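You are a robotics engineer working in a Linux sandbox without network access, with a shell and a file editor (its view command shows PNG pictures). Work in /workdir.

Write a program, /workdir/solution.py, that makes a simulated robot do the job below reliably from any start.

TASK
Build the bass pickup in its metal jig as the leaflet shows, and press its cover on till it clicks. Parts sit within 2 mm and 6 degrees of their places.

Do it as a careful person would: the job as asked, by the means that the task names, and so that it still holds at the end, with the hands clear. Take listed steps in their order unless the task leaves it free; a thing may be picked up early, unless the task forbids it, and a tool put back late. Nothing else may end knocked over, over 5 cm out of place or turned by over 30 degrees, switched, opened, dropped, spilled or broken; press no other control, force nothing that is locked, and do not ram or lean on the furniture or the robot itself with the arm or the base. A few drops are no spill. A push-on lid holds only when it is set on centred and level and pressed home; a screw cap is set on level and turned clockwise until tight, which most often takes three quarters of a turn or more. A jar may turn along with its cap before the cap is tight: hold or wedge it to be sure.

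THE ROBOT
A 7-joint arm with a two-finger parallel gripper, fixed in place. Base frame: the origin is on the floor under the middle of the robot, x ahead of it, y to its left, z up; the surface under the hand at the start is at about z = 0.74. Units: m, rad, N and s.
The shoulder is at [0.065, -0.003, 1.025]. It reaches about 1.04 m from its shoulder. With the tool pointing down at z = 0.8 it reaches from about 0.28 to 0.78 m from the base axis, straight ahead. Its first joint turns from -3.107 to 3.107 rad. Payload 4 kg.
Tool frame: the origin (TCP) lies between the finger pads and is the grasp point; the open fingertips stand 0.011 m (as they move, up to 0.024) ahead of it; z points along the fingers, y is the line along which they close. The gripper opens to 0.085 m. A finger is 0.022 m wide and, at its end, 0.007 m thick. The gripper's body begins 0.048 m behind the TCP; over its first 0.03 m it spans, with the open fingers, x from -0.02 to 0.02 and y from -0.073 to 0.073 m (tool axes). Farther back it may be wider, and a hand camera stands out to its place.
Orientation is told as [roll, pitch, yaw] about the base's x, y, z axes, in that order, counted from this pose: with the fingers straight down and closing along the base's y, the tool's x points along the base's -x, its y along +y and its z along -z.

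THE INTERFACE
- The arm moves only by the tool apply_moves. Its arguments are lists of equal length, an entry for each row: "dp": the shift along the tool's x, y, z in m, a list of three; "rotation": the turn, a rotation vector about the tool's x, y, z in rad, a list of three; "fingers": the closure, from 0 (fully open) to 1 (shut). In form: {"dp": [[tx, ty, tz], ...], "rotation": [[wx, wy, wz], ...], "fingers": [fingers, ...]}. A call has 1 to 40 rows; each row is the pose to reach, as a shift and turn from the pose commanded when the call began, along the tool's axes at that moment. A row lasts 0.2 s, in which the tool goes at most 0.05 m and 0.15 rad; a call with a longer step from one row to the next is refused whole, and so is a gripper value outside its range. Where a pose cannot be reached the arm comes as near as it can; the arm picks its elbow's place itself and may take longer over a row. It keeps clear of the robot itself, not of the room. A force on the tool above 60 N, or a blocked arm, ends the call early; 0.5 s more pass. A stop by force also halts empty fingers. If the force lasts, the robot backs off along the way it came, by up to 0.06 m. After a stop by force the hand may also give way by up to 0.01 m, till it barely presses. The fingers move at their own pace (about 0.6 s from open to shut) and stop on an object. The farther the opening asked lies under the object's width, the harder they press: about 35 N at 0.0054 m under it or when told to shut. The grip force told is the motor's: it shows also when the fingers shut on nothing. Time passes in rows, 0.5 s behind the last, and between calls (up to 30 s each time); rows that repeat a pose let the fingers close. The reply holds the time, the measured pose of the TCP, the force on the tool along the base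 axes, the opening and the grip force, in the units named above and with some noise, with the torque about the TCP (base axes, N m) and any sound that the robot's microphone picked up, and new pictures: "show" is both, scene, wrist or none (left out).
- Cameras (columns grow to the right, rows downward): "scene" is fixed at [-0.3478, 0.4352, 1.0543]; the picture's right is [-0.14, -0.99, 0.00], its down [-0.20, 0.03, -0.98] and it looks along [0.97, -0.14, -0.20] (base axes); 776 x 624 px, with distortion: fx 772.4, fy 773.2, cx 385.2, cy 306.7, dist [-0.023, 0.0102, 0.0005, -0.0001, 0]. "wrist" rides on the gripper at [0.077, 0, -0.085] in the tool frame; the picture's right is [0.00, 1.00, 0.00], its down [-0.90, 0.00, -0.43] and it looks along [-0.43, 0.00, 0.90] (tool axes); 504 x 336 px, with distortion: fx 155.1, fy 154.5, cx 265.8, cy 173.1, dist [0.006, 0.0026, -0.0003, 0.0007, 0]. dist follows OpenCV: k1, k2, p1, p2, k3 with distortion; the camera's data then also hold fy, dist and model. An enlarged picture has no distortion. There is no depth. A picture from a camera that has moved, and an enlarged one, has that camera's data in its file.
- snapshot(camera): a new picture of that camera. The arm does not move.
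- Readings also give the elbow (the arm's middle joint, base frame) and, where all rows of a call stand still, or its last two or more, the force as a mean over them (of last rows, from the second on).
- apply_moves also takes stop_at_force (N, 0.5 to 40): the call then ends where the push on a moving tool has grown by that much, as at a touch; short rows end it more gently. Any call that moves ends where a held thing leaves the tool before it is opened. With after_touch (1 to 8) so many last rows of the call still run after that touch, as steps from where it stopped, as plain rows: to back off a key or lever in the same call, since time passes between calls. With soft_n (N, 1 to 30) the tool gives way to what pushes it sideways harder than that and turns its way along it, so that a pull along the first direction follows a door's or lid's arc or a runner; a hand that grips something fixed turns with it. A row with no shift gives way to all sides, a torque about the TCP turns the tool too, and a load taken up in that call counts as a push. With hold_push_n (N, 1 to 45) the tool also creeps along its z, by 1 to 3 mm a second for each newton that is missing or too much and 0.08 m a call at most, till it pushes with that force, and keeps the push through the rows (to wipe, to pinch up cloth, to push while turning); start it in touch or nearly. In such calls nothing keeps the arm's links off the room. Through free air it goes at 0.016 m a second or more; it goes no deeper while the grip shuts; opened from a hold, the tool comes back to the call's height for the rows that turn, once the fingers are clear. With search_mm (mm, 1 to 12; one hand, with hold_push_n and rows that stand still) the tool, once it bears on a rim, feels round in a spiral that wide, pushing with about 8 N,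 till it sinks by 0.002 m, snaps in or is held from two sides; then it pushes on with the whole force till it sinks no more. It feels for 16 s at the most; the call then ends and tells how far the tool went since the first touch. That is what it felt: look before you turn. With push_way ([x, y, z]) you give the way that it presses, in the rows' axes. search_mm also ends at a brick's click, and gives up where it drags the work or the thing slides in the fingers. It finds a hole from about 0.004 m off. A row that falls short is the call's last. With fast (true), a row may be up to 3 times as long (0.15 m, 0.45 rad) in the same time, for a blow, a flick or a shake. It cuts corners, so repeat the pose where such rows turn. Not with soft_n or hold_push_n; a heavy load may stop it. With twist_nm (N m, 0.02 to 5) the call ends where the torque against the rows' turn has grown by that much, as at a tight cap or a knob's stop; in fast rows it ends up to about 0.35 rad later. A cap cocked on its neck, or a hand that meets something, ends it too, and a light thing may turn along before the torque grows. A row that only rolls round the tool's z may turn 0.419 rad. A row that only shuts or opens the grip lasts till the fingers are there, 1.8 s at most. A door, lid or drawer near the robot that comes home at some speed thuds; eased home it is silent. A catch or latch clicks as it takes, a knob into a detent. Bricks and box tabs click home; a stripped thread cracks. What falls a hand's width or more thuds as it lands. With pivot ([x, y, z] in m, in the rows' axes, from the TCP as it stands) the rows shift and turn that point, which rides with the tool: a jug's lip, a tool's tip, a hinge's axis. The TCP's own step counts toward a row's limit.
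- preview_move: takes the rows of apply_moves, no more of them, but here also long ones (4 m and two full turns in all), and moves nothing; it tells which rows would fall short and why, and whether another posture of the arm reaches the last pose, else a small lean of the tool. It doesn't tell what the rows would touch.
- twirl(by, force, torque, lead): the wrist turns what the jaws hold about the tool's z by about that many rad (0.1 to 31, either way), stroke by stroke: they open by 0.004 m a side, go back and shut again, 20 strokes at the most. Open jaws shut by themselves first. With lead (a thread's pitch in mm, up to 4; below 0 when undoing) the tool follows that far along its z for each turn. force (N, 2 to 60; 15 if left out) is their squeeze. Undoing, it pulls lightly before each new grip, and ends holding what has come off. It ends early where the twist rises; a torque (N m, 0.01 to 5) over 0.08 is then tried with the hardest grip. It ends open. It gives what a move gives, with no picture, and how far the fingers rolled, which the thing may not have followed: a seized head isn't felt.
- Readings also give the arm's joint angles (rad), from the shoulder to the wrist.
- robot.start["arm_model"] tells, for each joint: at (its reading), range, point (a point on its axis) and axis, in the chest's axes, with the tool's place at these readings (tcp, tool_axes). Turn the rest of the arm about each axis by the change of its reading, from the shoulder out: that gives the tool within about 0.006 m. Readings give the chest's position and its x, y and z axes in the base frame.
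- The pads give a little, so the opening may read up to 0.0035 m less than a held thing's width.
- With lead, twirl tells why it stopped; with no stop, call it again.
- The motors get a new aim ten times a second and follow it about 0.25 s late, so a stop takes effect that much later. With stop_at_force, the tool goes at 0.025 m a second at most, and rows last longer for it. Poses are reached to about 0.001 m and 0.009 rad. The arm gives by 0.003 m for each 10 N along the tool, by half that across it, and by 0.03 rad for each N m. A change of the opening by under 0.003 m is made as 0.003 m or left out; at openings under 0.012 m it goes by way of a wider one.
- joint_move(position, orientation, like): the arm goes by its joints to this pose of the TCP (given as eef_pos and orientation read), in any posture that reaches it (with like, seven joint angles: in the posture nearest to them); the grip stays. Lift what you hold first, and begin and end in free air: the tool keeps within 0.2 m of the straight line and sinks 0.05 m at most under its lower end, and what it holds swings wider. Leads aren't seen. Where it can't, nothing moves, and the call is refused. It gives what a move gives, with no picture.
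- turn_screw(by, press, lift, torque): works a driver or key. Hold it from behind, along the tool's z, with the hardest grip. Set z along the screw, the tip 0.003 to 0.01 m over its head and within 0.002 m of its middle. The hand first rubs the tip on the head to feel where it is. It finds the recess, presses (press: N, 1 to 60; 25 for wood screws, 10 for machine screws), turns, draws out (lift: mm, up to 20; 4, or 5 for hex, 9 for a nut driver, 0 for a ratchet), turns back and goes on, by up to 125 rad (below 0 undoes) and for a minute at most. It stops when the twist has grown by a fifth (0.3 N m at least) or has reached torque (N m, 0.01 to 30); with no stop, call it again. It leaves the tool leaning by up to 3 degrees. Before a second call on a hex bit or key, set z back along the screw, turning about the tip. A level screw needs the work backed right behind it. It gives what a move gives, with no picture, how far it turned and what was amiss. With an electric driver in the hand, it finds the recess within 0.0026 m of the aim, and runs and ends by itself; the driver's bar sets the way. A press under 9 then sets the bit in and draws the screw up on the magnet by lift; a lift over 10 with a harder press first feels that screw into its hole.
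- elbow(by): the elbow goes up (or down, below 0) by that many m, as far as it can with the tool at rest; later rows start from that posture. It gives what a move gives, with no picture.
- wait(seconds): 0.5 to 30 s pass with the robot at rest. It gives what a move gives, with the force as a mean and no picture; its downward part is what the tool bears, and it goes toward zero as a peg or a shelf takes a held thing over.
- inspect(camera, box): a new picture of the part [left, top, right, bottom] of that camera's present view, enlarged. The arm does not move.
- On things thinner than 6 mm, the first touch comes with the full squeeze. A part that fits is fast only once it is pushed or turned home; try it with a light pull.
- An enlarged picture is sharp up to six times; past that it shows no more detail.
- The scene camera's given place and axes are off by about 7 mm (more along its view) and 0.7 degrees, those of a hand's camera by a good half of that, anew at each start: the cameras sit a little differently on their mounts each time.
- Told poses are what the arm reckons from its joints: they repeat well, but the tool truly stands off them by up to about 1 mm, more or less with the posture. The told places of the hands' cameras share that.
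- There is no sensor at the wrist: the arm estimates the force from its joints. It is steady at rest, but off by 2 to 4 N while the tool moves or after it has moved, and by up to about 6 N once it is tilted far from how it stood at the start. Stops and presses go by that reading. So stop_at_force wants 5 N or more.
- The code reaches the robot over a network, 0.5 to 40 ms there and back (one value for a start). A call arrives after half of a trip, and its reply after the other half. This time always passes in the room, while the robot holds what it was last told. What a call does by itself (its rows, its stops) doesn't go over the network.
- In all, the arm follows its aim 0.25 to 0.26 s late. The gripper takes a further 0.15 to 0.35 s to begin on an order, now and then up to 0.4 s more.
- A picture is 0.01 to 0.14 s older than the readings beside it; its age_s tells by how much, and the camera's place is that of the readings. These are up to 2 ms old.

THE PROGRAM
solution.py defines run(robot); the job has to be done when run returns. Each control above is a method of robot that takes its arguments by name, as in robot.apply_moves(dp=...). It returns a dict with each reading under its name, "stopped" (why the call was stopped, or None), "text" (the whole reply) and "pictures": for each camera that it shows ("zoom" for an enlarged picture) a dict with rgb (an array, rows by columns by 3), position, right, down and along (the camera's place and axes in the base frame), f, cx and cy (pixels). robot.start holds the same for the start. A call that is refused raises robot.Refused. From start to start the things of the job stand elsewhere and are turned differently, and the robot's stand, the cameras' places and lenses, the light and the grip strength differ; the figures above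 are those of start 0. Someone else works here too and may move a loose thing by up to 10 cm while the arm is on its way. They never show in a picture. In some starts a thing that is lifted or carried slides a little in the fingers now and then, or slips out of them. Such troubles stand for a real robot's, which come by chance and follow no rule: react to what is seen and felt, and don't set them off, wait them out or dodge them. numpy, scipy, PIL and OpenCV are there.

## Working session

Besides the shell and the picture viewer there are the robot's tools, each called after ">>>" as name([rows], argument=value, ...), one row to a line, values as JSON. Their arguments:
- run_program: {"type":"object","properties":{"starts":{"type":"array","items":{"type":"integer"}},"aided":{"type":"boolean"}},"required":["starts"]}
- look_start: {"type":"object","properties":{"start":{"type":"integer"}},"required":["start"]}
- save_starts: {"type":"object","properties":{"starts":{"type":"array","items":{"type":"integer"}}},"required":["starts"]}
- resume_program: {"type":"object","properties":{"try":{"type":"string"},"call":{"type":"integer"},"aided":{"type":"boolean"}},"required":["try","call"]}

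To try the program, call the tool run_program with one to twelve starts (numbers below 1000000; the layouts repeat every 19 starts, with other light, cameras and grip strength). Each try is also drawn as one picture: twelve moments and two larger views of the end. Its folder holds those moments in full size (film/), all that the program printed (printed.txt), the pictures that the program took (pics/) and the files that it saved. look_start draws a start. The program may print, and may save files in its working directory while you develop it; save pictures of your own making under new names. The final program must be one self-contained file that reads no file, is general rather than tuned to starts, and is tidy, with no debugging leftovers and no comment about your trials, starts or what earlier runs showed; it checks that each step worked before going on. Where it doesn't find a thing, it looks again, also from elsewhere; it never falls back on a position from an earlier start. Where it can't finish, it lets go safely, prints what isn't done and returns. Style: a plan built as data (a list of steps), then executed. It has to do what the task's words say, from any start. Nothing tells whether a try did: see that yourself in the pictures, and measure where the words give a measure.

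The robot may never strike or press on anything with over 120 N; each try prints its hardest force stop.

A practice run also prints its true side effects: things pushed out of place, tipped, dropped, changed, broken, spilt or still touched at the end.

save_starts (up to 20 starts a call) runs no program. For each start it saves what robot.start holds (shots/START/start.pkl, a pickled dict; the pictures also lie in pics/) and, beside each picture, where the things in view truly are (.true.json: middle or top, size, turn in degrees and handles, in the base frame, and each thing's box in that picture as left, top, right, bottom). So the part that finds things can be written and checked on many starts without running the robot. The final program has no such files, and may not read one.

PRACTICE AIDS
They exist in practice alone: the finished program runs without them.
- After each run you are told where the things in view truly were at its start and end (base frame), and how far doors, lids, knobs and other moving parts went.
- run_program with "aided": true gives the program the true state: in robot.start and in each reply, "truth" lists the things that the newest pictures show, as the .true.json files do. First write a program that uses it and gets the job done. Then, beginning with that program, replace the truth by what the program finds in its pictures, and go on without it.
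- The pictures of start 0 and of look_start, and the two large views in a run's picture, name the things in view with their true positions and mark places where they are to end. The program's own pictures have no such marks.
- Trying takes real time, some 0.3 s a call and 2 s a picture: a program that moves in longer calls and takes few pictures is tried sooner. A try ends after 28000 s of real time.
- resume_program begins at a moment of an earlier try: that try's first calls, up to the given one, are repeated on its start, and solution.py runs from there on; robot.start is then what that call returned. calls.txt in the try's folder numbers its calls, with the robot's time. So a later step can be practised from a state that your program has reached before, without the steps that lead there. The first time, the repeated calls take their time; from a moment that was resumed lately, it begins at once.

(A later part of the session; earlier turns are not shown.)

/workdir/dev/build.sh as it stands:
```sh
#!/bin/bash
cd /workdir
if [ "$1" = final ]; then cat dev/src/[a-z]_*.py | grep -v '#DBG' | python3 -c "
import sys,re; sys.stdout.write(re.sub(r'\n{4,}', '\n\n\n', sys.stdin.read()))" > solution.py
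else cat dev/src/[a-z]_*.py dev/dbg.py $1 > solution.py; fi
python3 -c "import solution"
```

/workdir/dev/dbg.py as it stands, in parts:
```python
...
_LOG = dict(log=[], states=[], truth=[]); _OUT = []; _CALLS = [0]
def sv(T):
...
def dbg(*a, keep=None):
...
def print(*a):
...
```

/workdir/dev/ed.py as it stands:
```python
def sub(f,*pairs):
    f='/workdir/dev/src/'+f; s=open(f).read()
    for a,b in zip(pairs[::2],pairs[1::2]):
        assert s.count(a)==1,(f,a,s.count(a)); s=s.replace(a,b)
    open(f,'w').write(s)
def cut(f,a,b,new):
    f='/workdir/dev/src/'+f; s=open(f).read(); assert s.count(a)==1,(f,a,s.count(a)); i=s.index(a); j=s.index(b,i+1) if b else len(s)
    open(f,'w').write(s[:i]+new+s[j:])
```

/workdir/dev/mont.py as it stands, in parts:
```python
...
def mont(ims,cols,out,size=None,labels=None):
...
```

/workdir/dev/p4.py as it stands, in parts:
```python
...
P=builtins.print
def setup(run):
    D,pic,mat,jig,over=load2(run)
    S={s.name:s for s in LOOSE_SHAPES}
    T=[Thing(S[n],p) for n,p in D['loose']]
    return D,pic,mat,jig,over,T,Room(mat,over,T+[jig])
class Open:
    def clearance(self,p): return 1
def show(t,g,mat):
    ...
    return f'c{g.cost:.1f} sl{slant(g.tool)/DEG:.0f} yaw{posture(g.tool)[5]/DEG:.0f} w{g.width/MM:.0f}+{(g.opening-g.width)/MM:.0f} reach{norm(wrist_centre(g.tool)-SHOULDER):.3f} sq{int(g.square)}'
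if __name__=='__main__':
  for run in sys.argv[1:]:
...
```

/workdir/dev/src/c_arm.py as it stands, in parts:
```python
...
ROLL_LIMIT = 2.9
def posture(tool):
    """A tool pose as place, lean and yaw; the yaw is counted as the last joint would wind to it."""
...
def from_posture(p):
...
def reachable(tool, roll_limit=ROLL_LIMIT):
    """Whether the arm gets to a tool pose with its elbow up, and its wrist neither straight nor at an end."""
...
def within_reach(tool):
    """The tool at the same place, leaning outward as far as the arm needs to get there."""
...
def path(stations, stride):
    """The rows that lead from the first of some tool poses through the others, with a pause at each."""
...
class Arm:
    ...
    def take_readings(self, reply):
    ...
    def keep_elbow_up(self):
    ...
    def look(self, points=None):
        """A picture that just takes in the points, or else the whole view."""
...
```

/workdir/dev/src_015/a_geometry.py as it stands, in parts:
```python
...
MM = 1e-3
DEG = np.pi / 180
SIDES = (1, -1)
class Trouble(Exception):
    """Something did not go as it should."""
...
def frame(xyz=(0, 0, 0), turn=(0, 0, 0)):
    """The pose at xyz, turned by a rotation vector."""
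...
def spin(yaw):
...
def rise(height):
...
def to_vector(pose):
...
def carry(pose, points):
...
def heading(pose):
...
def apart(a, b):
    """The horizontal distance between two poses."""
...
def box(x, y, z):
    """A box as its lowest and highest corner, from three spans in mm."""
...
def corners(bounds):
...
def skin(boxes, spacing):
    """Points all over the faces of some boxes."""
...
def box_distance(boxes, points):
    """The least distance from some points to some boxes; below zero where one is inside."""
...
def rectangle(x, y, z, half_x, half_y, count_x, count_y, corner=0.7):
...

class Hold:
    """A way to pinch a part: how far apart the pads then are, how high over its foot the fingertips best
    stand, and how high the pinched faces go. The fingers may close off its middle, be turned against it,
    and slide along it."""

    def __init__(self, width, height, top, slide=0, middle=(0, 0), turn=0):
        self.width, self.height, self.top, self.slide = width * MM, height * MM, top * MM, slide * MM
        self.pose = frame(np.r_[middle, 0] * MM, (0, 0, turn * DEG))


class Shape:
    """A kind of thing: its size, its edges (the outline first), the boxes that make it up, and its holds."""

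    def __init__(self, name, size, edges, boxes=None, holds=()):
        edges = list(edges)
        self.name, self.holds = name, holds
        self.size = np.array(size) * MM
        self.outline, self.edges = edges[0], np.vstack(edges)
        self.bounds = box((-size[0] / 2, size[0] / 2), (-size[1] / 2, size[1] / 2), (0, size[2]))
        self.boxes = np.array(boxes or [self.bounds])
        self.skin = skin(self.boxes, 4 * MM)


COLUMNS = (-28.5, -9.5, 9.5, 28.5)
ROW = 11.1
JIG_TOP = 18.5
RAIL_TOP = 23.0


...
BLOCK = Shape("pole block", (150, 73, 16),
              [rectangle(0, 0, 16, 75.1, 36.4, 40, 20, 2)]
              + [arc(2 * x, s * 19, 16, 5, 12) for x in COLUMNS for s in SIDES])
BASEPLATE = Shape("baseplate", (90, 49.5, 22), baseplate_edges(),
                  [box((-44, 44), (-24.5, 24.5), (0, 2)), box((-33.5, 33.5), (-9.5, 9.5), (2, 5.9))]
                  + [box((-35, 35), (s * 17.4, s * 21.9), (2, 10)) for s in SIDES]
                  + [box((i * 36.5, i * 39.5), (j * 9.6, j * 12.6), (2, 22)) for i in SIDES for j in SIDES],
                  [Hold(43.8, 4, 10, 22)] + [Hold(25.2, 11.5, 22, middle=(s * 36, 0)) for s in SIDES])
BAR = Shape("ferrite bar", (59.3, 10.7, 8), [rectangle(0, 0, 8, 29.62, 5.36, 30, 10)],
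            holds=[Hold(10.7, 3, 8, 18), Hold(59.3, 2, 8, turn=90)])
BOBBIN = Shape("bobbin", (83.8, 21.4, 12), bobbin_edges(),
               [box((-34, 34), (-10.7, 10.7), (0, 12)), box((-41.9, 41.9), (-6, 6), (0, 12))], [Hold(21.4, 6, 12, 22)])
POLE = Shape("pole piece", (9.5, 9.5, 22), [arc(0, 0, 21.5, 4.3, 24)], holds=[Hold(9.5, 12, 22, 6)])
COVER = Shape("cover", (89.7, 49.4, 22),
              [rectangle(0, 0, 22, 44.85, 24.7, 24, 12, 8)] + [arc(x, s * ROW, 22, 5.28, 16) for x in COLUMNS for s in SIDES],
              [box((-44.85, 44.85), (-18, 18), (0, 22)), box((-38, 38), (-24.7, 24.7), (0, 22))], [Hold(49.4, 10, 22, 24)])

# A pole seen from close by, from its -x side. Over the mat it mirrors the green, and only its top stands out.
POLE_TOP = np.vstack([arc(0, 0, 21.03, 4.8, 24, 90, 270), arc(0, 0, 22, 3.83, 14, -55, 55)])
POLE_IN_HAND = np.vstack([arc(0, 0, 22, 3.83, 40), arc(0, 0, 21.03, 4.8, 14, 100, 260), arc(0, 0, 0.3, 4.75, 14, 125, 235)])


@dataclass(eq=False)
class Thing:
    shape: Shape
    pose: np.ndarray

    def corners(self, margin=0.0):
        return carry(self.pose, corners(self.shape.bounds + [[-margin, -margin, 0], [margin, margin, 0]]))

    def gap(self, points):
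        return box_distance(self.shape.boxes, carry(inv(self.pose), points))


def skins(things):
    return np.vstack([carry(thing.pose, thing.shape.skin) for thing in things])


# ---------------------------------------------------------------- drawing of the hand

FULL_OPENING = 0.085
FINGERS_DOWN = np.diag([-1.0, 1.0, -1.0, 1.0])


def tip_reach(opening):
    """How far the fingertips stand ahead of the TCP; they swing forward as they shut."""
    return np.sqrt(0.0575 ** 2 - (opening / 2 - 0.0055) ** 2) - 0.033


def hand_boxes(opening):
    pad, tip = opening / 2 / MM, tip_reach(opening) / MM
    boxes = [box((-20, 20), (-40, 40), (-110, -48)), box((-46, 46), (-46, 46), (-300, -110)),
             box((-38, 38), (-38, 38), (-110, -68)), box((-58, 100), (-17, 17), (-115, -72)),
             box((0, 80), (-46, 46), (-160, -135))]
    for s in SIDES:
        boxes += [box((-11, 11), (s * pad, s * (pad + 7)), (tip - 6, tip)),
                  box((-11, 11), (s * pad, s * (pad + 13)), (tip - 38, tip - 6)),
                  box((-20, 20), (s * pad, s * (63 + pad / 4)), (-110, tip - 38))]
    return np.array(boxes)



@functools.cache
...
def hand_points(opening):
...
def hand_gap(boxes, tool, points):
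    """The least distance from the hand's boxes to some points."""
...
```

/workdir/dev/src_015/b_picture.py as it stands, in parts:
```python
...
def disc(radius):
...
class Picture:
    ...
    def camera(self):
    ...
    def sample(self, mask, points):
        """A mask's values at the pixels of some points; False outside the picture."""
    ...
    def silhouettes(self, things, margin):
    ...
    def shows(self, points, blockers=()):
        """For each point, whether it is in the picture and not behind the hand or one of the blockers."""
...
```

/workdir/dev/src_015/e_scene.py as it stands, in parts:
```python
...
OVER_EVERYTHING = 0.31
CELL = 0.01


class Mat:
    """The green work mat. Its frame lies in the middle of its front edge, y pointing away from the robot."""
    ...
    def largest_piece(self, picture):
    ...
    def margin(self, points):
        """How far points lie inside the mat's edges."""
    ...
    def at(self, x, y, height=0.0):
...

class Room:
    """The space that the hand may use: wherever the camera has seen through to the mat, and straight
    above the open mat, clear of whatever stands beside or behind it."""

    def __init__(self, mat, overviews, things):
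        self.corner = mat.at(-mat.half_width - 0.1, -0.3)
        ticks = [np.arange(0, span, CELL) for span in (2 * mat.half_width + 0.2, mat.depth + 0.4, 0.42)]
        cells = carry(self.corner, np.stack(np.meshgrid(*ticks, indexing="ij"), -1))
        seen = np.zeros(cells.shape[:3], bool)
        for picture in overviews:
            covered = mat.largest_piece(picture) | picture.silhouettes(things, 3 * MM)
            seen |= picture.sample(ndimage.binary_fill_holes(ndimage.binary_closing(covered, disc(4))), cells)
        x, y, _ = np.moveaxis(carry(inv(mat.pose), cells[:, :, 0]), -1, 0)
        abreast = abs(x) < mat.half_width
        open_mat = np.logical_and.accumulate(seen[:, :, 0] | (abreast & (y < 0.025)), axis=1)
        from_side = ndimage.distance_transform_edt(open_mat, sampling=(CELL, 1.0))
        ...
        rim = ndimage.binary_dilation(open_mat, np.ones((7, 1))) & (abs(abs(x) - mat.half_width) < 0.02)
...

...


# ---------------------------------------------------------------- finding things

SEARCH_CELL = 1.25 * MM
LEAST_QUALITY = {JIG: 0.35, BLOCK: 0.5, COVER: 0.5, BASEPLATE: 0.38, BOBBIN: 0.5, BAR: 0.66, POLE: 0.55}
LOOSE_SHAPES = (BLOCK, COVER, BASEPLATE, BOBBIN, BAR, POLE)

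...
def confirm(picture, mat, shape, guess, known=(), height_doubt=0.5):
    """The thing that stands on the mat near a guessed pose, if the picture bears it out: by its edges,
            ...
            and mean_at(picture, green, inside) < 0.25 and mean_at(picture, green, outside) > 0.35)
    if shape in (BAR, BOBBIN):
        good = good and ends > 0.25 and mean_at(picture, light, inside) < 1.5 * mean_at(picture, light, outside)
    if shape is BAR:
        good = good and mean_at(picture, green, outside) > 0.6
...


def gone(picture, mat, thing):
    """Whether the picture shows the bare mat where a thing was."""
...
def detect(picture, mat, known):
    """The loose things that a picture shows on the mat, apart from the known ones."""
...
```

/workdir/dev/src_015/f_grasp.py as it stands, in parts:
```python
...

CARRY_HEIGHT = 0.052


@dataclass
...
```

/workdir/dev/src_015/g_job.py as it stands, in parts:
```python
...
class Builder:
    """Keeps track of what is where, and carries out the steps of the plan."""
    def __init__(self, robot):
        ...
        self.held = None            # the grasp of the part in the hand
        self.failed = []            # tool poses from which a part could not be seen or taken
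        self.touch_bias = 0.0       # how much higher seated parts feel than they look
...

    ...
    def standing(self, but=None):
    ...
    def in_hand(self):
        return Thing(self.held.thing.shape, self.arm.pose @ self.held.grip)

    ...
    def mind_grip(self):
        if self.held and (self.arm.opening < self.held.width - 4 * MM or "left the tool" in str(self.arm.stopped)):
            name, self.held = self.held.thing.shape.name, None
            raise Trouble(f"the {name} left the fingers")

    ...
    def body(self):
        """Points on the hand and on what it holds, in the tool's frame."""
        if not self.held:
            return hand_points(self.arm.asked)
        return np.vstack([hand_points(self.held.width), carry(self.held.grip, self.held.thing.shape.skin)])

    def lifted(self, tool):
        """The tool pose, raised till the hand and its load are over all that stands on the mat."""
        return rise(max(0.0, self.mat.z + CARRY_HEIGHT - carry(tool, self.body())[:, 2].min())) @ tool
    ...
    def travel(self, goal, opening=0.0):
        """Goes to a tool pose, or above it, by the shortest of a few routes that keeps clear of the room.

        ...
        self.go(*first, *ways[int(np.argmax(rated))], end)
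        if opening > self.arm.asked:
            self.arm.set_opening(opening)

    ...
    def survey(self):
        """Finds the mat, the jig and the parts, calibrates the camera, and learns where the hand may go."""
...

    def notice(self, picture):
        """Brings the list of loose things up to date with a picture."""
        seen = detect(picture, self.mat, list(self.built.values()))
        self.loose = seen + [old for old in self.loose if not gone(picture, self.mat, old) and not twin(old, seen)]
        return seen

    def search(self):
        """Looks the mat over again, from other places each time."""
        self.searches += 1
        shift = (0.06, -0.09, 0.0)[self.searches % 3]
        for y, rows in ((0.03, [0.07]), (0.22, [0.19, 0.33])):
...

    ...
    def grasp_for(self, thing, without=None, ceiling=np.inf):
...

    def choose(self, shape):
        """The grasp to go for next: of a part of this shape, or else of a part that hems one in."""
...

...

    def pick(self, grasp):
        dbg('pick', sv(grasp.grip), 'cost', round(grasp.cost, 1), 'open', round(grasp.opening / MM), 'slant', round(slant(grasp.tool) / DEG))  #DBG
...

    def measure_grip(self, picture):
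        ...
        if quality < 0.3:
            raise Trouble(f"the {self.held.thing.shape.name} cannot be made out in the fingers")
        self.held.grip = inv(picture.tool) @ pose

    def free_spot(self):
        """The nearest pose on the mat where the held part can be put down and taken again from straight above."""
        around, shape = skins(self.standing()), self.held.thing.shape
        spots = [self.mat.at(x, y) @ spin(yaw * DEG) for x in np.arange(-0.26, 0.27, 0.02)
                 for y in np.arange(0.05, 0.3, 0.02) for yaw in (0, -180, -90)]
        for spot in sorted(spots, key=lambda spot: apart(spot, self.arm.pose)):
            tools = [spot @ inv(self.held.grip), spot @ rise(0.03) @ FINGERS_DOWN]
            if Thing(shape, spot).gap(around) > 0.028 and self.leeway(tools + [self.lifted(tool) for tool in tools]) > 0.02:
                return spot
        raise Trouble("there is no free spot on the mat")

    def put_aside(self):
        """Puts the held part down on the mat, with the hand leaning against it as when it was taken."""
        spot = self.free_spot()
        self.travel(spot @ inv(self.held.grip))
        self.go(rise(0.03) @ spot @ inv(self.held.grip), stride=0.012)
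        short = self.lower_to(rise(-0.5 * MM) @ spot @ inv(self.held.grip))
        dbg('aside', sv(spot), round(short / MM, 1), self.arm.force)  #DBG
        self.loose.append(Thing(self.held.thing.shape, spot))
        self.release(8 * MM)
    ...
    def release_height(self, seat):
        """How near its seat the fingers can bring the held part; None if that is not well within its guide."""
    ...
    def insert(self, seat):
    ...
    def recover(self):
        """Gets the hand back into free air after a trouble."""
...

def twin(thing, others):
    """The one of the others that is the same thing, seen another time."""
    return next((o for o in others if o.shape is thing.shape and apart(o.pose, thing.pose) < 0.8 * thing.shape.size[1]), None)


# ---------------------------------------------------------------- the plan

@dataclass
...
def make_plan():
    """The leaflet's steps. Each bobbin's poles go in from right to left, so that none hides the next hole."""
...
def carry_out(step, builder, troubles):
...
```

```bash
cd /workdir && python3 - <<'E'
import sys; sys.path.insert(0,'dev')
from ed import *
cut('a_geometry.py','class Hold:','COLUMNS =','''class Hold:
    """A way to pinch a part: two faces this far apart, this long and spanning some heights, and how high
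    the fingertips best stand on them. The faces may lie off the part's middle, and across it."""

    def __init__(self, width, length, heights, tips, middle=(0, 0), turn=0):
        self.width, self.slide = width * MM, max(length / 2 - 11, 8) * MM
        self.pose = frame(np.r_[middle, tips] * MM, (0, 0, turn * DEG))
        faces = [box((-length / 2, length / 2), (y, y), np.subtract(heights, tips)) for y in (-width / 2, width / 2)]
        self.faces = np.array([np.unique(skin([face], 1.5 * MM), axis=0) for face in faces])


class Shape:
    """A kind of thing: its size, its edges (the outline first), the boxes that make it up, and its holds.

    A part that has fallen over is a shape of its own. It names the upright kind, and the pose within
    itself that has to be set flat on the mat for it to be upright again."""

    def __init__(self, name, size, edges, boxes=None, holds=(), kind=None, righting=None):
        edges = list(edges)
        self.name, self.holds, self.kind, self.righting = name, holds, kind or self, righting
        self.size = np.array(size) * MM
        self.outline, self.edges = edges[0], np.vstack(edges)
        self.bounds = box((-size[0] / 2, size[0] / 2), (-size[1] / 2, size[1] / 2), (0, size[2]))
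        self.boxes = np.array(boxes or [self.bounds])
        self.skin = skin(self.boxes, 4 * MM)


''')
sub('a_geometry.py',
'''[Hold(43.8, 4, 10, 22)] + [Hold(25.2, 11.5, 22, middle=(s * 36, 0)) for s in SIDES])''',
'''[Hold(43.8, 70, (2, 10), 4)] + [Hold(4.5, 70, (2, 10), 6.5, (0, s * 19.64)) for s in SIDES]
                  + [Hold(25.2, 1, (2, 22), 11.5, (s * 38, 0)) for s in SIDES])''',
'''holds=[Hold(10.7, 3, 8, 18), Hold(59.3, 2, 8, turn=90)])''','''holds=[Hold(10.7, 59.3, (0, 8), 3), Hold(59.3, 10.7, (0, 8), 2, turn=90)])''',
'''(0, 12))], [Hold(21.4, 6, 12, 22)])''','''(0, 12))],
               [Hold(21.4, 62.4, (0, 12), 6)])''',
'''holds=[Hold(9.5, 12, 22, 6)])''','''holds=[Hold(9.5, 0, (0, 21), 12)])''',
'''(0, 22))], [Hold(49.4, 10, 22, 24)])
''','''(0, 22))],
              [Hold(49.4, 72, (0, 22), 10)])
BAR_ON_SIDE = Shape("ferrite bar", (59.3, 8, 10.7), [rectangle(0, 0, 10.7, 29.62, 4, 30, 8)],
                    holds=[Hold(59.3, 8, (0, 10.7), 3, turn=90), Hold(8, 59.3, (0, 10.7), 4)],
                    kind=BAR, righting=frame((0, -4 * MM, 0), (-60 * DEG, 0, 0)) @ frame((0, -5 * MM, 0)))
LYING_POLE = Shape("pole piece", (22, 9.5, 9.5), [rectangle(0, 0, 8, 10.7, 3.4, 16, 6)],
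                   holds=[Hold(9.5, 20, (4.75, 4.75), 1.2), Hold(22, 6, (1.5, 8), 2, turn=90)],
                   kind=POLE, righting=frame((-11 * MM, 0, 4.75 * MM), (0, 90 * DEG, 0)))
''',
'''    return np.array(boxes)


''','''    return np.array(boxes)

''')

cut('e_scene.py','class Room:','# ---------------------------------------------------------------- finding things','''def find_leaflet(picture, mat):
    """The pose of the leaflet's card, which leans back from the straight line where it hides the mat."""
    x, y = np.meshgrid(np.arange(0.01 - mat.half_width, mat.half_width - 0.01, 0.004), np.arange(0.2, 0.6, MM), indexing="ij")
    wide = ndimage.binary_opening(~ndimage.binary_fill_holes(mat.largest_piece(picture)), disc(6))
    hidden = picture.sample(wide, carry(mat.pose, np.stack([x, y, 0 * x + 3 * MM], -1)))
    ends = np.c_[x[:, 0], y[0, hidden.argmax(1)]][hidden.any(1)]
    lines = (abs((ends - end) @ [-np.sin(yaw), np.cos(yaw)]) < 4 * MM for end in ends[::4] for yaw in np.arange(-35, 36) * DEG)
    foot = ends[max(lines, key=np.sum, default=[])]
    if len(foot) < 60:
        raise Trouble("the leaflet is not in view")
    slope, offset = np.polyfit(*foot.T, 1)
    middle = (foot[0, 0] + foot[-1, 0]) / 2
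    return mat.at(middle, slope * middle + offset) @ spin(np.arctan(slope)) @ frame(turn=(-LEAFLET_LEAN, 0, 0))


class Room:
    """The space that the hand may use: wherever the camera has seen through to the mat, and straight above
    the mat, but for the leaflet. Low down it takes in the table's rim; higher up, things may overhang."""

    def __init__(self, mat, overviews, things):
        self.leaflet = find_leaflet(max(overviews, key=lambda p: carry(inv(mat.pose), p.camera[:3, 3])[1]), mat)
        self.corner = mat.at(-mat.half_width - 0.1, -0.3)
        ticks = [np.arange(0, span, CELL) for span in (2 * mat.half_width + 0.2, mat.depth + 0.3, 0.42)]
        cells = carry(self.corner, np.stack(np.meshgrid(*ticks, indexing="ij"), -1))
        x, _, z = np.moveaxis(carry(inv(mat.pose), cells), -1, 0)
        free = mat.half_width - abs(x) > np.select([z < 0.095, z < OVER_EVERYTHING - 0.04], [-0.012, 0.055], 0.0)
        for picture in overviews:
            covered = mat.largest_piece(picture) | picture.silhouettes(things, 3 * MM)
            free |= picture.sample(ndimage.binary_fill_holes(ndimage.binary_closing(covered, disc(4))), cells)
        self.distance = (ndimage.distance_transform_edt(free) - ndimage.distance_transform_edt(~free)) * CELL

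    def clearance(self, points):
        cells = carry(inv(self.corner), points).T / CELL
        from_sides = ndimage.map_coordinates(self.distance, cells, order=1, mode="nearest").min() - 0.7 * CELL
        return min(from_sides, box_distance(LEAFLET_CARD, carry(inv(self.leaflet), points)))


''')
sub('e_scene.py','''CELL = 0.01
''','''CELL = 0.01
LEAFLET_LEAN = 25 * DEG
LEAFLET_CARD = np.array([box((-222, 222), (0, 150), (-70, 315))])
''')

cut('f_grasp.py','@dataclass','\x00' and None,'''@dataclass
class Grasp:
    thing: Thing
    tool: np.ndarray        # the tool's pose as the fingers shut
    shape: Shape            # the shape in which the thing is to be put down
    grip: np.ndarray        # that shape's pose in the tool's frame
    width: float
    opening: float
    cost: float
    square: bool            # whether the pads lie flat on the faces by which it goes into the jig


@functools.cache
def ways_to_grasp(shape):
    """Every way for the hand to come at a shape, each with its cost, the plainest first."""
    yaws, rolls = (range(0, 360, 15), [0]) if shape is POLE else ((0, 180), range(-16, 17, 4))
    pitches = range(-40, 41, 8) if shape is shape.kind else range(-24, 57, 8)
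    slides = (-0.75, 0, 0.75) if shape is POLE else (-1, -0.5, 0, 0.5, 1)
    ways = []
    for hold, yaw, slide, pitch, roll, spare in itertools.product(shape.holds, yaws, slides, pitches, rolls, (12, 6)):
        cost = (4 * (hold is not shape.holds[0]) + 2.5 * abs(slide) + abs(pitch) / 5 + abs(roll) / 2
                + 2 * (abs(pitch) > 8 or roll != 0) + (12 - spare) / 3)
        fingers = (frame((slide * hold.slide, 0, 0), (roll * DEG, 0, 0)) @ frame(turn=(0, pitch * DEG, 0))
                   @ rise(tip_reach(hold.width)) @ FINGERS_DOWN)
        ways.append((cost, hold, spin(yaw * DEG), fingers, spare * MM))
    return sorted(ways, key=lambda way: way[0])


def fingertip_height(part, hold, tool, spare, around, table):
    """The best height for the fingers, counted from the tool pose, and what it costs; or None.

    They must clear the table, other things and the part's other faces, and still get a bite of the pinched ones."""
    boxes = np.vstack([hand_boxes(hold.width + spare), hand_boxes(hold.width + 4 * MM)[5:]])
    lowest = table + MM - carry(tool, np.vstack([corners(tip) for tip in boxes[5::3]]))[:, 2].min()
    heights = max(lowest, -4 * MM) + np.arange(16) * MM
    faces = carry(inv(tool) @ part.pose @ hold.pose, hold.faces) - heights[:, None, None, None] * tool[2, :3]
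    bites = np.minimum(11 * MM - abs(faces[..., 0]), tip_reach(hold.width) - faces[..., 2]).max(2).min(1)
    costs = abs(heights) / (1.5 * MM) + np.maximum(0, 4.5 * MM - bites) / MM
    own = skins([part])
    for cost, height in sorted(zip(costs[bites > 2 * MM], heights[bites > 2 * MM])):
        if hand_gap(boxes, rise(height) @ tool, own) > 0.6 * MM:
            gap = hand_gap(boxes, rise(height) @ tool, around)
            if gap > MM:
                return height, cost + max(0, 4 * MM - gap) / MM
    return None


def can_stand(grip, width):
    """Whether a part that is held like this can be set flat on the mat without the hand's touching it."""
    points = hand_points(width)
    behind_tips = np.maximum(0, tip_reach(width) - points[:, 2])
    return (carry(inv(grip), points)[:, 2] > 0.8 * MM + 0.1 * behind_tips).all()


def best_grasp(thing, others, room, wanted_yaw, failed, ceiling=np.inf):
    """The plainest way to take a thing that keeps the hand clear of the others and of the room, or None.

    Tool poses like those that have failed are shunned. A fallen part is best taken so that it can be set upright."""
    around = skins(others)
    around = around[norm(around - thing.pose[:3, 3], axis=1) < 0.2]
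    best = None
    for cost, hold, turn, fingers, spare in ways_to_grasp(thing.shape):
        if cost >= ceiling:
            break
        part = Thing(thing.shape, thing.pose @ turn)
        tool = part.pose @ hold.pose @ fingers
        if not (reachable(tool, ROLL_LIMIT - 0.15) and reachable(rise(CARRY_HEIGHT + 0.004) @ tool, ROLL_LIMIT - 0.15)):
            continue
        cost += 0.4 * abs(posture(tool)[5] - wanted_yaw) + 4 * (not reachable(tool, ROLL_LIMIT - 0.4))
        cost += 6 * sum(apart(tool, other) < 0.015 and norm(to_vector(inv(other) @ tool)[3:]) < 0.3 for other in failed)
        found = cost < ceiling and fingertip_height(part, hold, tool, spare, around, room.table)
        if not found:
            continue
        tool = rise(found[0]) @ tool
        hand = carry(tool, hand_points(hold.width + spare))
        leeway = min(room.clearance(hand + [0, 0, h]) for h in (0, CARRY_HEIGHT / 2, CARRY_HEIGHT))
        cost += found[1] + max(0, 0.018 - leeway) / 0.004
        shape, grip = part.shape, inv(tool) @ part.pose
        square = shape is shape.kind and hold is shape.holds[0] and abs(grip[1, 2]) < 0.01
        if shape is not shape.kind:
            if abs(fingers[2, 1]) < 0.01 and can_stand(grip @ shape.righting, hold.width):
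                shape, grip = shape.kind, grip @ shape.righting
            else:
                cost += 25
        if leeway > MM and cost < ceiling:
            best, ceiling = Grasp(thing, tool, shape, grip, hold.width, hold.width + spare, cost, square), cost
    return best
''')
sub('e_scene.py','''        self.corner = mat.at(''','''        self.table, self.corner = mat.z, mat.at(''')
E
dev/build.sh; sed -i 's/    def clearance(self,p): return 1/    table=.74\n    def clearance(self,p): return 1/' dev/p4.py; sed -i 's/S={s.name:s for s in LOOSE_SHAPES}/S={s.name:s.kind for s in LOOSE_SHAPES}/' dev/p4.py; time python3 dev/p4.py 015_start0 015_start2 015_start5 015_start7 015_start1 015_start8 015_start18 015_start11
```

```text
== 015_start0 hw 0.343 depth 0.774
  base [-253.  349.] r 0.826 c17.0 sl14 yaw-164 w4+12 reach0.702 sq0 | open: c9.2 sl24 yaw17 w44+12 reach0.703 sq1
== 015_start2 hw 0.343 depth 0.775
  pole [115. 337.] r 0.813 c5.5 sl16 yaw-3 w10+12 reach0.698 sq1 | open: c5.5 sl16 yaw-3 w10+12 reach0.698 sq1
  base [-56. 331.] r 0.792 c9.2 sl4 yaw-41 w4+12 reach0.711 sq0 | open: c9.2 sl4 yaw-41 w4+12 reach0.711 sq0
  ferr [-309.  192.] r 0.706 c22.7 sl40 yaw-90 w11+12 reach0.482 sq0 | open: c0.4 sl0 yaw-88 w11+12 reach0.688 sq1
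== 015_start5 hw 0.343 depth 0.779
  bobb [-80. 365.] r 0.83 c11.3 sl14 yaw-53 w21+12 reach0.713 sq0 | open: c12.6 sl14 yaw-53 w21+12 reach0.713 sq0
  ferr [-264.  172.] r 0.69 c6.5 sl8 yaw-109 w11+12 reach0.626 sq1 | open: c0.5 sl0 yaw-109 w11+12 reach0.672 sq1
== 015_start7 hw 0.343 depth 0.774
  ferr [-319.  125.] r 0.455 NONE | open: c0.5 sl0 yaw-106 w11+12 reach0.433 sq1
== 015_start1 hw 0.343 depth 0.774
  bobb [-278.  170.] r 0.638 c5.4 sl8 yaw-217 w21+12 reach0.604 sq1 | open: c0.1 sl0 yaw-37 w21+12 reach0.607 sq1
  pole [-245.   92.] r 0.557 c7.5 sl16 yaw-212 w10+12 reach0.534 sq1 | open: c0.0 sl0 yaw-47 w10+12 reach0.525 sq1
== 015_start8 hw 0.343 depth 0.777
  bobb [-271.  263.] r 0.651 c8.1 sl24 yaw-221 w21+12 reach0.599 sq1 | open: c0.0 sl0 yaw-41 w21+12 reach0.627 sq1
  bobb [-279.  184.] r 0.578 c8.2 sl4 yaw-155 w21+12 reach0.541 sq0 | open: c0.5 sl0 yaw25 w21+12 reach0.557 sq1
  pole [-323.   48.] r 0.471 c12.8 sl32 yaw-221 w10+12 reach0.391 sq1 | open: c0.0 sl0 yaw-41 w10+12 reach0.463 sq1
== 015_start18 hw 0.343 depth 0.776
  base [-125.  339.] r 0.801 c11.1 sl8 yaw-38 w4+12 reach0.697 sq0 | open: c11.1 sl8 yaw-38 w4+12 reach0.697 sq0
  bobb [-285.  187.] r 0.677 c5.1 sl8 yaw-238 w21+12 reach0.623 sq1 | open: c0.1 sl0 yaw-58 w21+12 reach0.654 sq1
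== 015_start11 hw 0.344 depth 0.778
  base [-269.  320.] r 0.691 c9.2 sl8 yaw-207 w25+12 reach0.663 sq0 | open: c0.1 sl0 yaw-27 w44+12 reach0.674 sq1
real	0m31.936s
user	0m32.576s
sys	0m0.328s
```

```bash
cd /workdir && cat > dev/p5.py <<'E'
from p4 import *
def why(t,oth,room,mat,n=6):
    R=[]; around=skins(oth); around=around[norm(around-t.pose[:3,3],axis=1)<.2]; cnt=[0,0,0]
    for cost,hold,turn,fingers,spare in ways_to_grasp(t.shape):
        part=Thing(t.shape,t.pose@turn); tool=part.pose@hold.pose@fingers; cnt[0]+=1
        if not (reachable(tool,2.75) and reachable(rise(.056)@tool,2.75)): continue
        cnt[1]+=1
        f=fingertip_height(part,hold,tool,spare,around,room.table)
        if not f: continue
        cnt[2]+=1
        tool=rise(f[0])@tool; H=hand_points(hold.width+spare); hand=carry(tool,H)
        m=min((room.clearance(hand+[0,0,h]),h) for h in (0,.026,.052))
        R.append((m,tool,hold,H,hand,fingers))
    P(cnt)
    for m,tool,hold,H,hand,fingers in sorted(R,key=lambda r:-r[0][0])[:n]:
        i=min(range(len(hand)),key=lambda i:room.clearance(hand[i:i+1]+[0,0,m[1]]))
        P(round(m[0]*1e3,1),m[1],'w',round(hold.width*1e3),'z',(inv(mat.pose)@tool)[:3,2].round(2),(H[i]*1e3).round(),(carry(inv(mat.pose),hand[i]+[0,0,m[1]])*1e3).round())
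if __name__=='__main__':
    D,pic,mat,jig,over,T,room=setup(sys.argv[1])
    t=min((t for t in T if t.shape.name.startswith(sys.argv[2])),key=lambda t:carry(inv(mat.pose),t.pose[:3,3])[0])
    why(t,[o for o in T+[jig] if o is not t],room,mat)
    ims=[]
    for k in (4,8,10,12,16,20):
        d=room.distance[:40,25:70,k].T[::-1]; ims.append(cv2.resize(np.where(d>0,255,0).astype(np.uint8),None,fx=6,fy=6,interpolation=0)[...,None].repeat(3,2))
    mont(ims,6,'v/a.png')
E
python3 dev/p5.py 015_start7 ferr
```

```text
[3960, 2372, 870]
0.9 0.052 w 59 z [-0.56 -0.31 -0.77] [-20. -72. -22.] [-344.  193.  103.]
0.9 0.052 w 59 z [-0.56 -0.31 -0.77] [-20. -72. -22.] [-344.  193.  103.]
-3.0 0.052 w 59 z [-0.59 -0.27 -0.76] [-20. -72. -22.] [-346.  189.  111.]
-3.0 0.052 w 59 z [-0.59 -0.27 -0.76] [-20. -72. -22.] [-346.  189.  111.]
-3.1 0.052 w 59 z [-0.46 -0.26 -0.85] [-20. -72. -22.] [-346.  192.  103.]
-3.1 0.052 w 59 z [-0.46 -0.26 -0.85] [-20. -72. -22.] [-346.  192.  103.]
```

View /workdir/v/a.png

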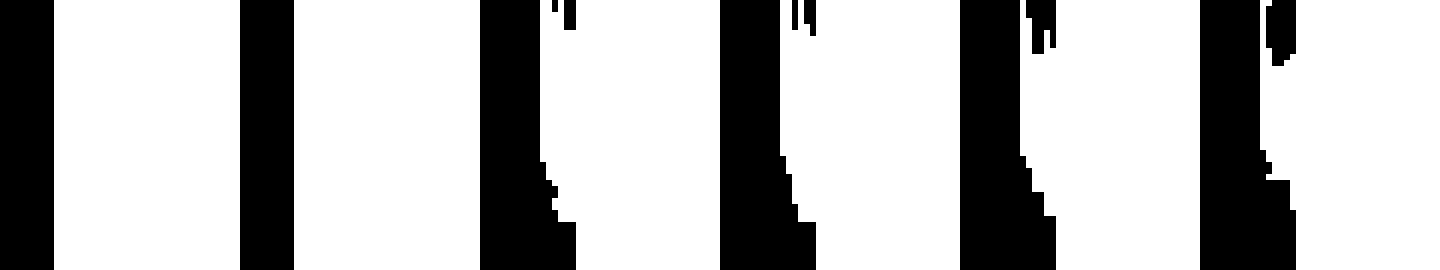

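```bash
cd /workdir && python3 - <<'E'
import sys; sys.path.insert(0,'dev')
from ed import *
sub('f_grasp.py','''range(-40, 41, 8) if shape is shape.kind else range(-24, 57, 8)''','''range(-40 if shape is shape.kind else -24, 57, 8)''')
E
dev/build.sh; cat > dev/p6.py <<'E'
from p4 import *
rng=np.random.default_rng(int(sys.argv[1])); N=int(sys.argv[2])
S=[setup(r) for r in ['015_start0','015_start2','015_start5','015_start7','015_start8','015_start18']]
res=[]
for shape in [globals()[n] for n in sys.argv[3:]]:
    bad=[];t0=time.time()
    for i in range(N):
        D,pic,mat,jig,over,T,room=S[i%len(S)]
        oth=[t for t in T if t.shape is not shape.kind or shape.kind is POLE]+[jig]; A=skins(oth)
        while 1:
            t=Thing(shape,mat.at(rng.uniform(-.34,.34),rng.uniform(0,.42))@spin(rng.uniform(0,6.3)))
            if norm(t.pose[:2,3])<.86 and mat.margin(t.corners()).min()>.003 and t.gap(A)>.005 and min(o.gap(skins([t])) for o in oth)>.005 and box_distance(LEAFLET_CARD+[[0,0,0],[0,.2,0]],carry(inv(room.leaflet),skins([t])))>.005: break
        g=best_grasp(t,oth,room,-45*DEG,[])
        if not g:
            g2=best_grasp(t,[jig]+[o for o in oth if o.shape is BLOCK],room,-45*DEG,[])
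            r=inv(mat.pose)@t.pose
            if not g2: bad.append(f'({r[0,3]*1e3:.0f},{r[1,3]*1e3:.0f},{heading(r)/DEG%180:.0f} r{norm(t.pose[:2,3]):.2f} g{t.gap(A)*1e3:.0f})')
    P(shape.name,f'{len(bad)}/{N} {(time.time()-t0)/N:.1f}s',' '.join(bad))
E
(python3 dev/p6.py 1 150 BASEPLATE COVER POLE > v/p6a.txt &  python3 dev/p6.py 1 150 BAR BOBBIN LYING_POLE > v/p6b.txt; wait); cat v/p6a.txt v/p6b.txt
```

```text
baseplate 2/150 1.2s (-311,267,86 r0.80 g27) (-266,368,39 r0.85 g123)
cover 7/150 0.8s (294,172,78 r0.69 g68) (262,105,66 r0.61 g90) (287,249,134 r0.80 g40) (-295,304,73 r0.79 g54) (289,258,95 r0.74 g95) (-287,325,63 r0.84 g79) (305,190,76 r0.74 g147)
pole piece 4/150 0.5s (-314,326,30 r0.82 g114) (-319,316,70 r0.84 g117) (323,78,50 r0.62 g114) (-324,46,126 r0.38 g46)
ferrite bar 9/150 0.9s (-317,78,64 r0.63 g82) (-309,73,69 r0.58 g49) (315,316,122 r0.83 g114) (317,192,122 r0.72 g93) (303,341,174 r0.85 g99) (-323,71,91 r0.60 g75) (-314,56,111 r0.56 g29) (-314,323,87 r0.83 g102) (310,82,114 r0.60 g148)
bobbin 9/150 0.5s (296,86,49 r0.63 g146) (294,332,72 r0.80 g140) (-292,268,47 r0.76 g93) (-311,267,86 r0.76 g62) (287,232,70 r0.79 g49) (-258,51,120 r0.56 g43) (-266,368,39 r0.86 g115) (302,235,116 r0.78 g44) (294,172,78 r0.74 g73)
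pole piece 22/150 2.4s (323,61,2 r0.61 g113) (-290,317,30 r0.80 g104) (308,288,135 r0.83 g90) (-302,37,114 r0.54 g99) (-319,335,90 r0.73 g53) (303,50,18 r0.61 g174) (-320,34,103 r0.55 g44) (-319,38,63 r0.37 g48) (292,280,158 r0.83 g81) (-321,40,119 r0.55 g43) (-269,336,123 r0.83 g93) (329,329,108 r0.85 g131) (-262,369,108 r0.75 g82) (308,344,88 r0.86 g119) (-325,168,158 r0.67 g12) (315,294,76 r0.86 g120) (-240,377,178 r0.85 g60) (-316,148,59 r0.56 g6) (-309,329,105 r0.82 g81) (-304,84,148 r0.49 g30) (291,38,98 r0.63 g127) (-300,310,5 r0.80 g99)
```

```bash
cd /workdir && python3 - <<'E'
import sys; sys.path.insert(0,'dev')
from ed import *
sub('a_geometry.py','''    def gap(self, points):
        return box_distance(self.shape.boxes, carry(inv(self.pose), points))
''','''    def gap(self, points):
        return box_distance(self.shape.boxes, carry(inv(self.pose), points))

    @property
    def middle(self):
        return self.corners().mean(0)
''')
sub('e_scene.py','''BAR: 0.66, POLE: 0.55}
LOOSE_SHAPES = (BLOCK, COVER, BASEPLATE, BOBBIN, BAR, POLE)''','''BAR: 0.66, BAR_ON_SIDE: 0.66,
                 LYING_POLE: 0.5, POLE: 0.55}
LOOSE_SHAPES = (BLOCK, COVER, BASEPLATE, BOBBIN, BAR, BAR_ON_SIDE, LYING_POLE, POLE)''',
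'''    if shape in (BAR, BOBBIN):''','''    if shape.kind in (BAR, BOBBIN):''',
'''    if shape is BAR:''','''    if shape.kind is BAR:''')
sub('g_job.py',
'''Thing(self.held.thing.shape, self.arm.pose @ self.held.grip)''','''Thing(self.held.shape, self.arm.pose @ self.held.grip)''',
'''            name, self.held = self.held.thing.shape.name, None
            raise Trouble(f"the {name} left the fingers")''','''            self.dropped, self.held = self.in_hand(), None
            raise Trouble(f"the {self.dropped.shape.name} left the fingers")''',
'''        self.failed = []  ''','''        self.dropped = None         # a part that has left the fingers, as it was then
        self.failed = []  ''',
'''carry(self.held.grip, self.held.thing.shape.skin)''','''carry(self.held.grip, self.held.shape.skin)''',
'''        if opening > self.arm.asked:
''','''        self.arm.keep_elbow_up()
        if opening > self.arm.asked:
''',
'''f"the {self.held.thing.shape.name} cannot''','''f"the {self.held.shape.name} cannot''',
'''self.loose.append(Thing(self.held.thing.shape, spot))''','''self.loose.append(Thing(self.held.shape, spot))''',
'''rise(-0.5 * MM) @ spot''','''rise(-MM) @ spot''',
'''        if not self.held:
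            self.fetch(seat.shape)
        if self.release_height(seat) is None:
            self.put_aside()
            self.fetch(seat.shape)
''','''        for _ in range(5):
            if self.held and self.held.shape is seat.shape and self.release_height(seat) is not None:
                break
            self.put_aside()
            self.fetch(seat.shape)
        else:
            raise Trouble(f"the hand gets no good grip on {seat.name}")
''',
'''        spot = self.free_spot()
''','''        if not self.held:
            return
        spot = self.free_spot()
''')
cut('g_job.py','    def notice(self','    def search(','''    def notice(self, picture):
        """Brings the list of loose things up to date with a picture. Gives those that it shows."""
        seen = []
        for thing in detect(picture, self.mat, list(self.built.values())):
            old = twin(thing, self.loose)
            seen.append(old and old.shape is not thing.shape and confirm(picture, self.mat, old.shape, old.pose) or thing)
        self.loose = seen + [old for old in self.loose if not gone(picture, self.mat, old) and not twin(old, seen)]
        return seen

''')
cut('g_job.py','    def choose(self','    def pick(','''    def choose(self, kind):
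        """The grasp to go for next: of a part of this kind, or else of a part that hems one in."""
        parts = [thing for thing in self.loose if thing.shape.kind is kind]
        for ceiling in (3, 8, np.inf):
            grasps = list(filter(None, (self.grasp_for(part, ceiling=ceiling) for part in parts)))
            if grasps:
                return min(grasps, key=lambda grasp: grasp.cost)
        in_the_way = (other for part in parts for other in self.loose if other is not part and other.shape.holds
                      and part.gap(skins([other])) < 0.03 and self.grasp_for(part, without=other))
        return next(filter(None, map(self.grasp_for, in_the_way)), None)

    def fetch(self, kind):
        """Picks up what is chosen, after a fresh look at it and at what stands around it."""
        searched = False
        for _ in range(8):
            grasp = self.choose(kind)
            if not grasp:
                if searched:
                    break
                searched = True
                self.search()
                continue
            self.failed.append(grasp.tool)
            self.travel(grasp.tool, grasp.opening)
            thing = twin(grasp.thing, self.notice(self.arm.look(grasp.thing.corners(0.04))))
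            dbg('look', grasp.thing.shape.name, sv(grasp.thing.pose), thing and sv(inv(grasp.thing.pose) @ thing.pose)[:2])  #DBG
            if not thing:
                self.loose = [other for other in self.loose if other is not grasp.thing]
                continue
            self.failed.pop()
            grasp = self.grasp_for(thing)
            if grasp:
                return self.pick(grasp)
        raise Trouble(f"no {kind.name} is where the hand can take it")

''')
cut('g_job.py','    def free_spot(self','    def put_aside(','''    def free_spot(self):
        """The nearest pose on the mat where the held part can be put down, and then be taken in a good way."""
        around, shape = skins(self.standing()), self.held.shape
        spots = [self.mat.at(x, y) @ spin(yaw * DEG) for x in np.arange(-0.26, 0.27, 0.02)
                 for y in np.arange(0.05, 0.3, 0.02) for yaw in range(0, 360, 45)]
        for spot in sorted(spots, key=lambda spot: apart(spot, self.arm.pose) + 0.02 * self.turn_to(spot)):
            part, tool = Thing(shape, spot), spot @ inv(self.held.grip)
            if (reachable(tool, ROLL_LIMIT - 0.4) and part.gap(around) > 0.02
                    and hand_gap(hand_boxes(self.held.width + 8 * MM), tool, around) > 8 * MM
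                    and self.leeway([tool, self.lifted(tool)]) > 0.015
                    and self.grasp_for(part, ceiling=3 if shape is shape.kind else NOT_RIGHTING)):
                return spot
        raise Trouble("there is no free spot on the mat")

    def turn_to(self, spot):
        return abs(posture(spot @ inv(self.held.grip))[5] - posture(self.arm.aim)[5])

''')
cut('g_job.py','def twin(','# ---------------------------------------------------------------- the plan','''def twin(thing, others):
    """The one of the others that is the same thing, seen another time."""
    return next((other for other in others if other.shape.kind is thing.shape.kind
                 and min(other.gap([thing.middle]), thing.gap([other.middle])) < 3 * MM), None)


''')
sub('f_grasp.py','cost += 25','cost += NOT_RIGHTING','''CARRY_HEIGHT = 0.052
''','''CARRY_HEIGHT = 0.052
NOT_RIGHTING = 25           # the cost of a grasp in which a fallen part can be moved, but not set upright
''')
E
cat > dev/x_collect.py <<'E'

# ---- practice only: drops parts on purpose and photographs the outcome
def _views(b, place, tag):
    for yaw in (0, -90, -180):
        tool = within_reach(frame((*place[:2], b.mat.z + 0.14), (0, 0, heading(b.mat.pose) + yaw * DEG)) @ FINGERS_DOWN)
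        if b.leeway([tool]) > 0.005:
            b.travel(tool, FULL_OPENING)
            b.arm.look(frame((*place[:2], b.mat.z + .02))[:3, 3] + corners(box((-70, 70), (-70, 70), (0, 0))) @ b.mat.pose[:3, :3].T)
            _LOG['log'][-1].update(tag=tag, things=[(t.shape.name, t.shape is not t.shape.kind, t.pose) for t in b.standing()])
def _drop(b, place, yaw):
    p = posture(b.lifted(b.arm.aim)); a = p.copy(); p[:2] = place[:2]; p[3:5] = 0
    p[5] = np.clip(p[5] + yaw, -135 * DEG - 2, -135 * DEG + 2)
    way = (p[:2] - a[:2]) / norm(p[:2] - a[:2]); s = p.copy(); s[:2] -= 0.09 * way
    b.travel(from_posture(s)); s = posture(b.arm.aim)
    rows = [from_posture(s + np.r_[way * 0.025 * i, 0, 0, 0, 0]) for i in range(1, 6)]
    moves = np.array([to_vector(inv(b.arm.aim) @ r) for r in rows]); w = 1 - min(.085, b.held.width + .012) / .085
    b.arm.take_readings(b.arm.robot.apply_moves(dp=moves[:, :3].tolist(), rotation=moves[:, 3:].tolist(), fingers=[1, 1, w, w, w]))
    b.arm.aim = b.arm.pose; b.arm.asked = b.held.width + .012; b.held = None
def _run(robot):
    b = Builder(robot); b.survey(); plan = make_plan()
    rng = np.random.default_rng(int(abs(b.jig.pose[0, 3]) * 1e7))
    for step in plan[1:5]: carry_out(step, b, (Trouble,))
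    J = b.jig.pose; _views(b, J[:3, 3], 'ref')
    for i, kind in enumerate([POLE] * 7 + [COVER]):
        try:
            b.fetch(kind)
            on_jig = i != 2 and i != 5
            blk = next(t for t in b.loose if t.shape is BLOCK)
            place = carry(J, (rng.uniform(-.06, .06), rng.uniform(-.04, .04), 0)) if on_jig else carry(blk.pose, (rng.uniform(-.06, .06), rng.uniform(-.03, .03), 0)) if i == 2 else b.mat.at(-.15, .12)[:3, 3]
            _drop(b, place, rng.uniform(-.5, .5)); dbg('DROP', kind.name, (place * 1e3).round())
            _views(b, J[:3, 3] if on_jig else place, f'drop{i}')
        except Trouble as t:
            print(i, t); b.recover()
    b.search()
E
dev/build.sh dev/x_collect.py
```

```text
(no output)
```

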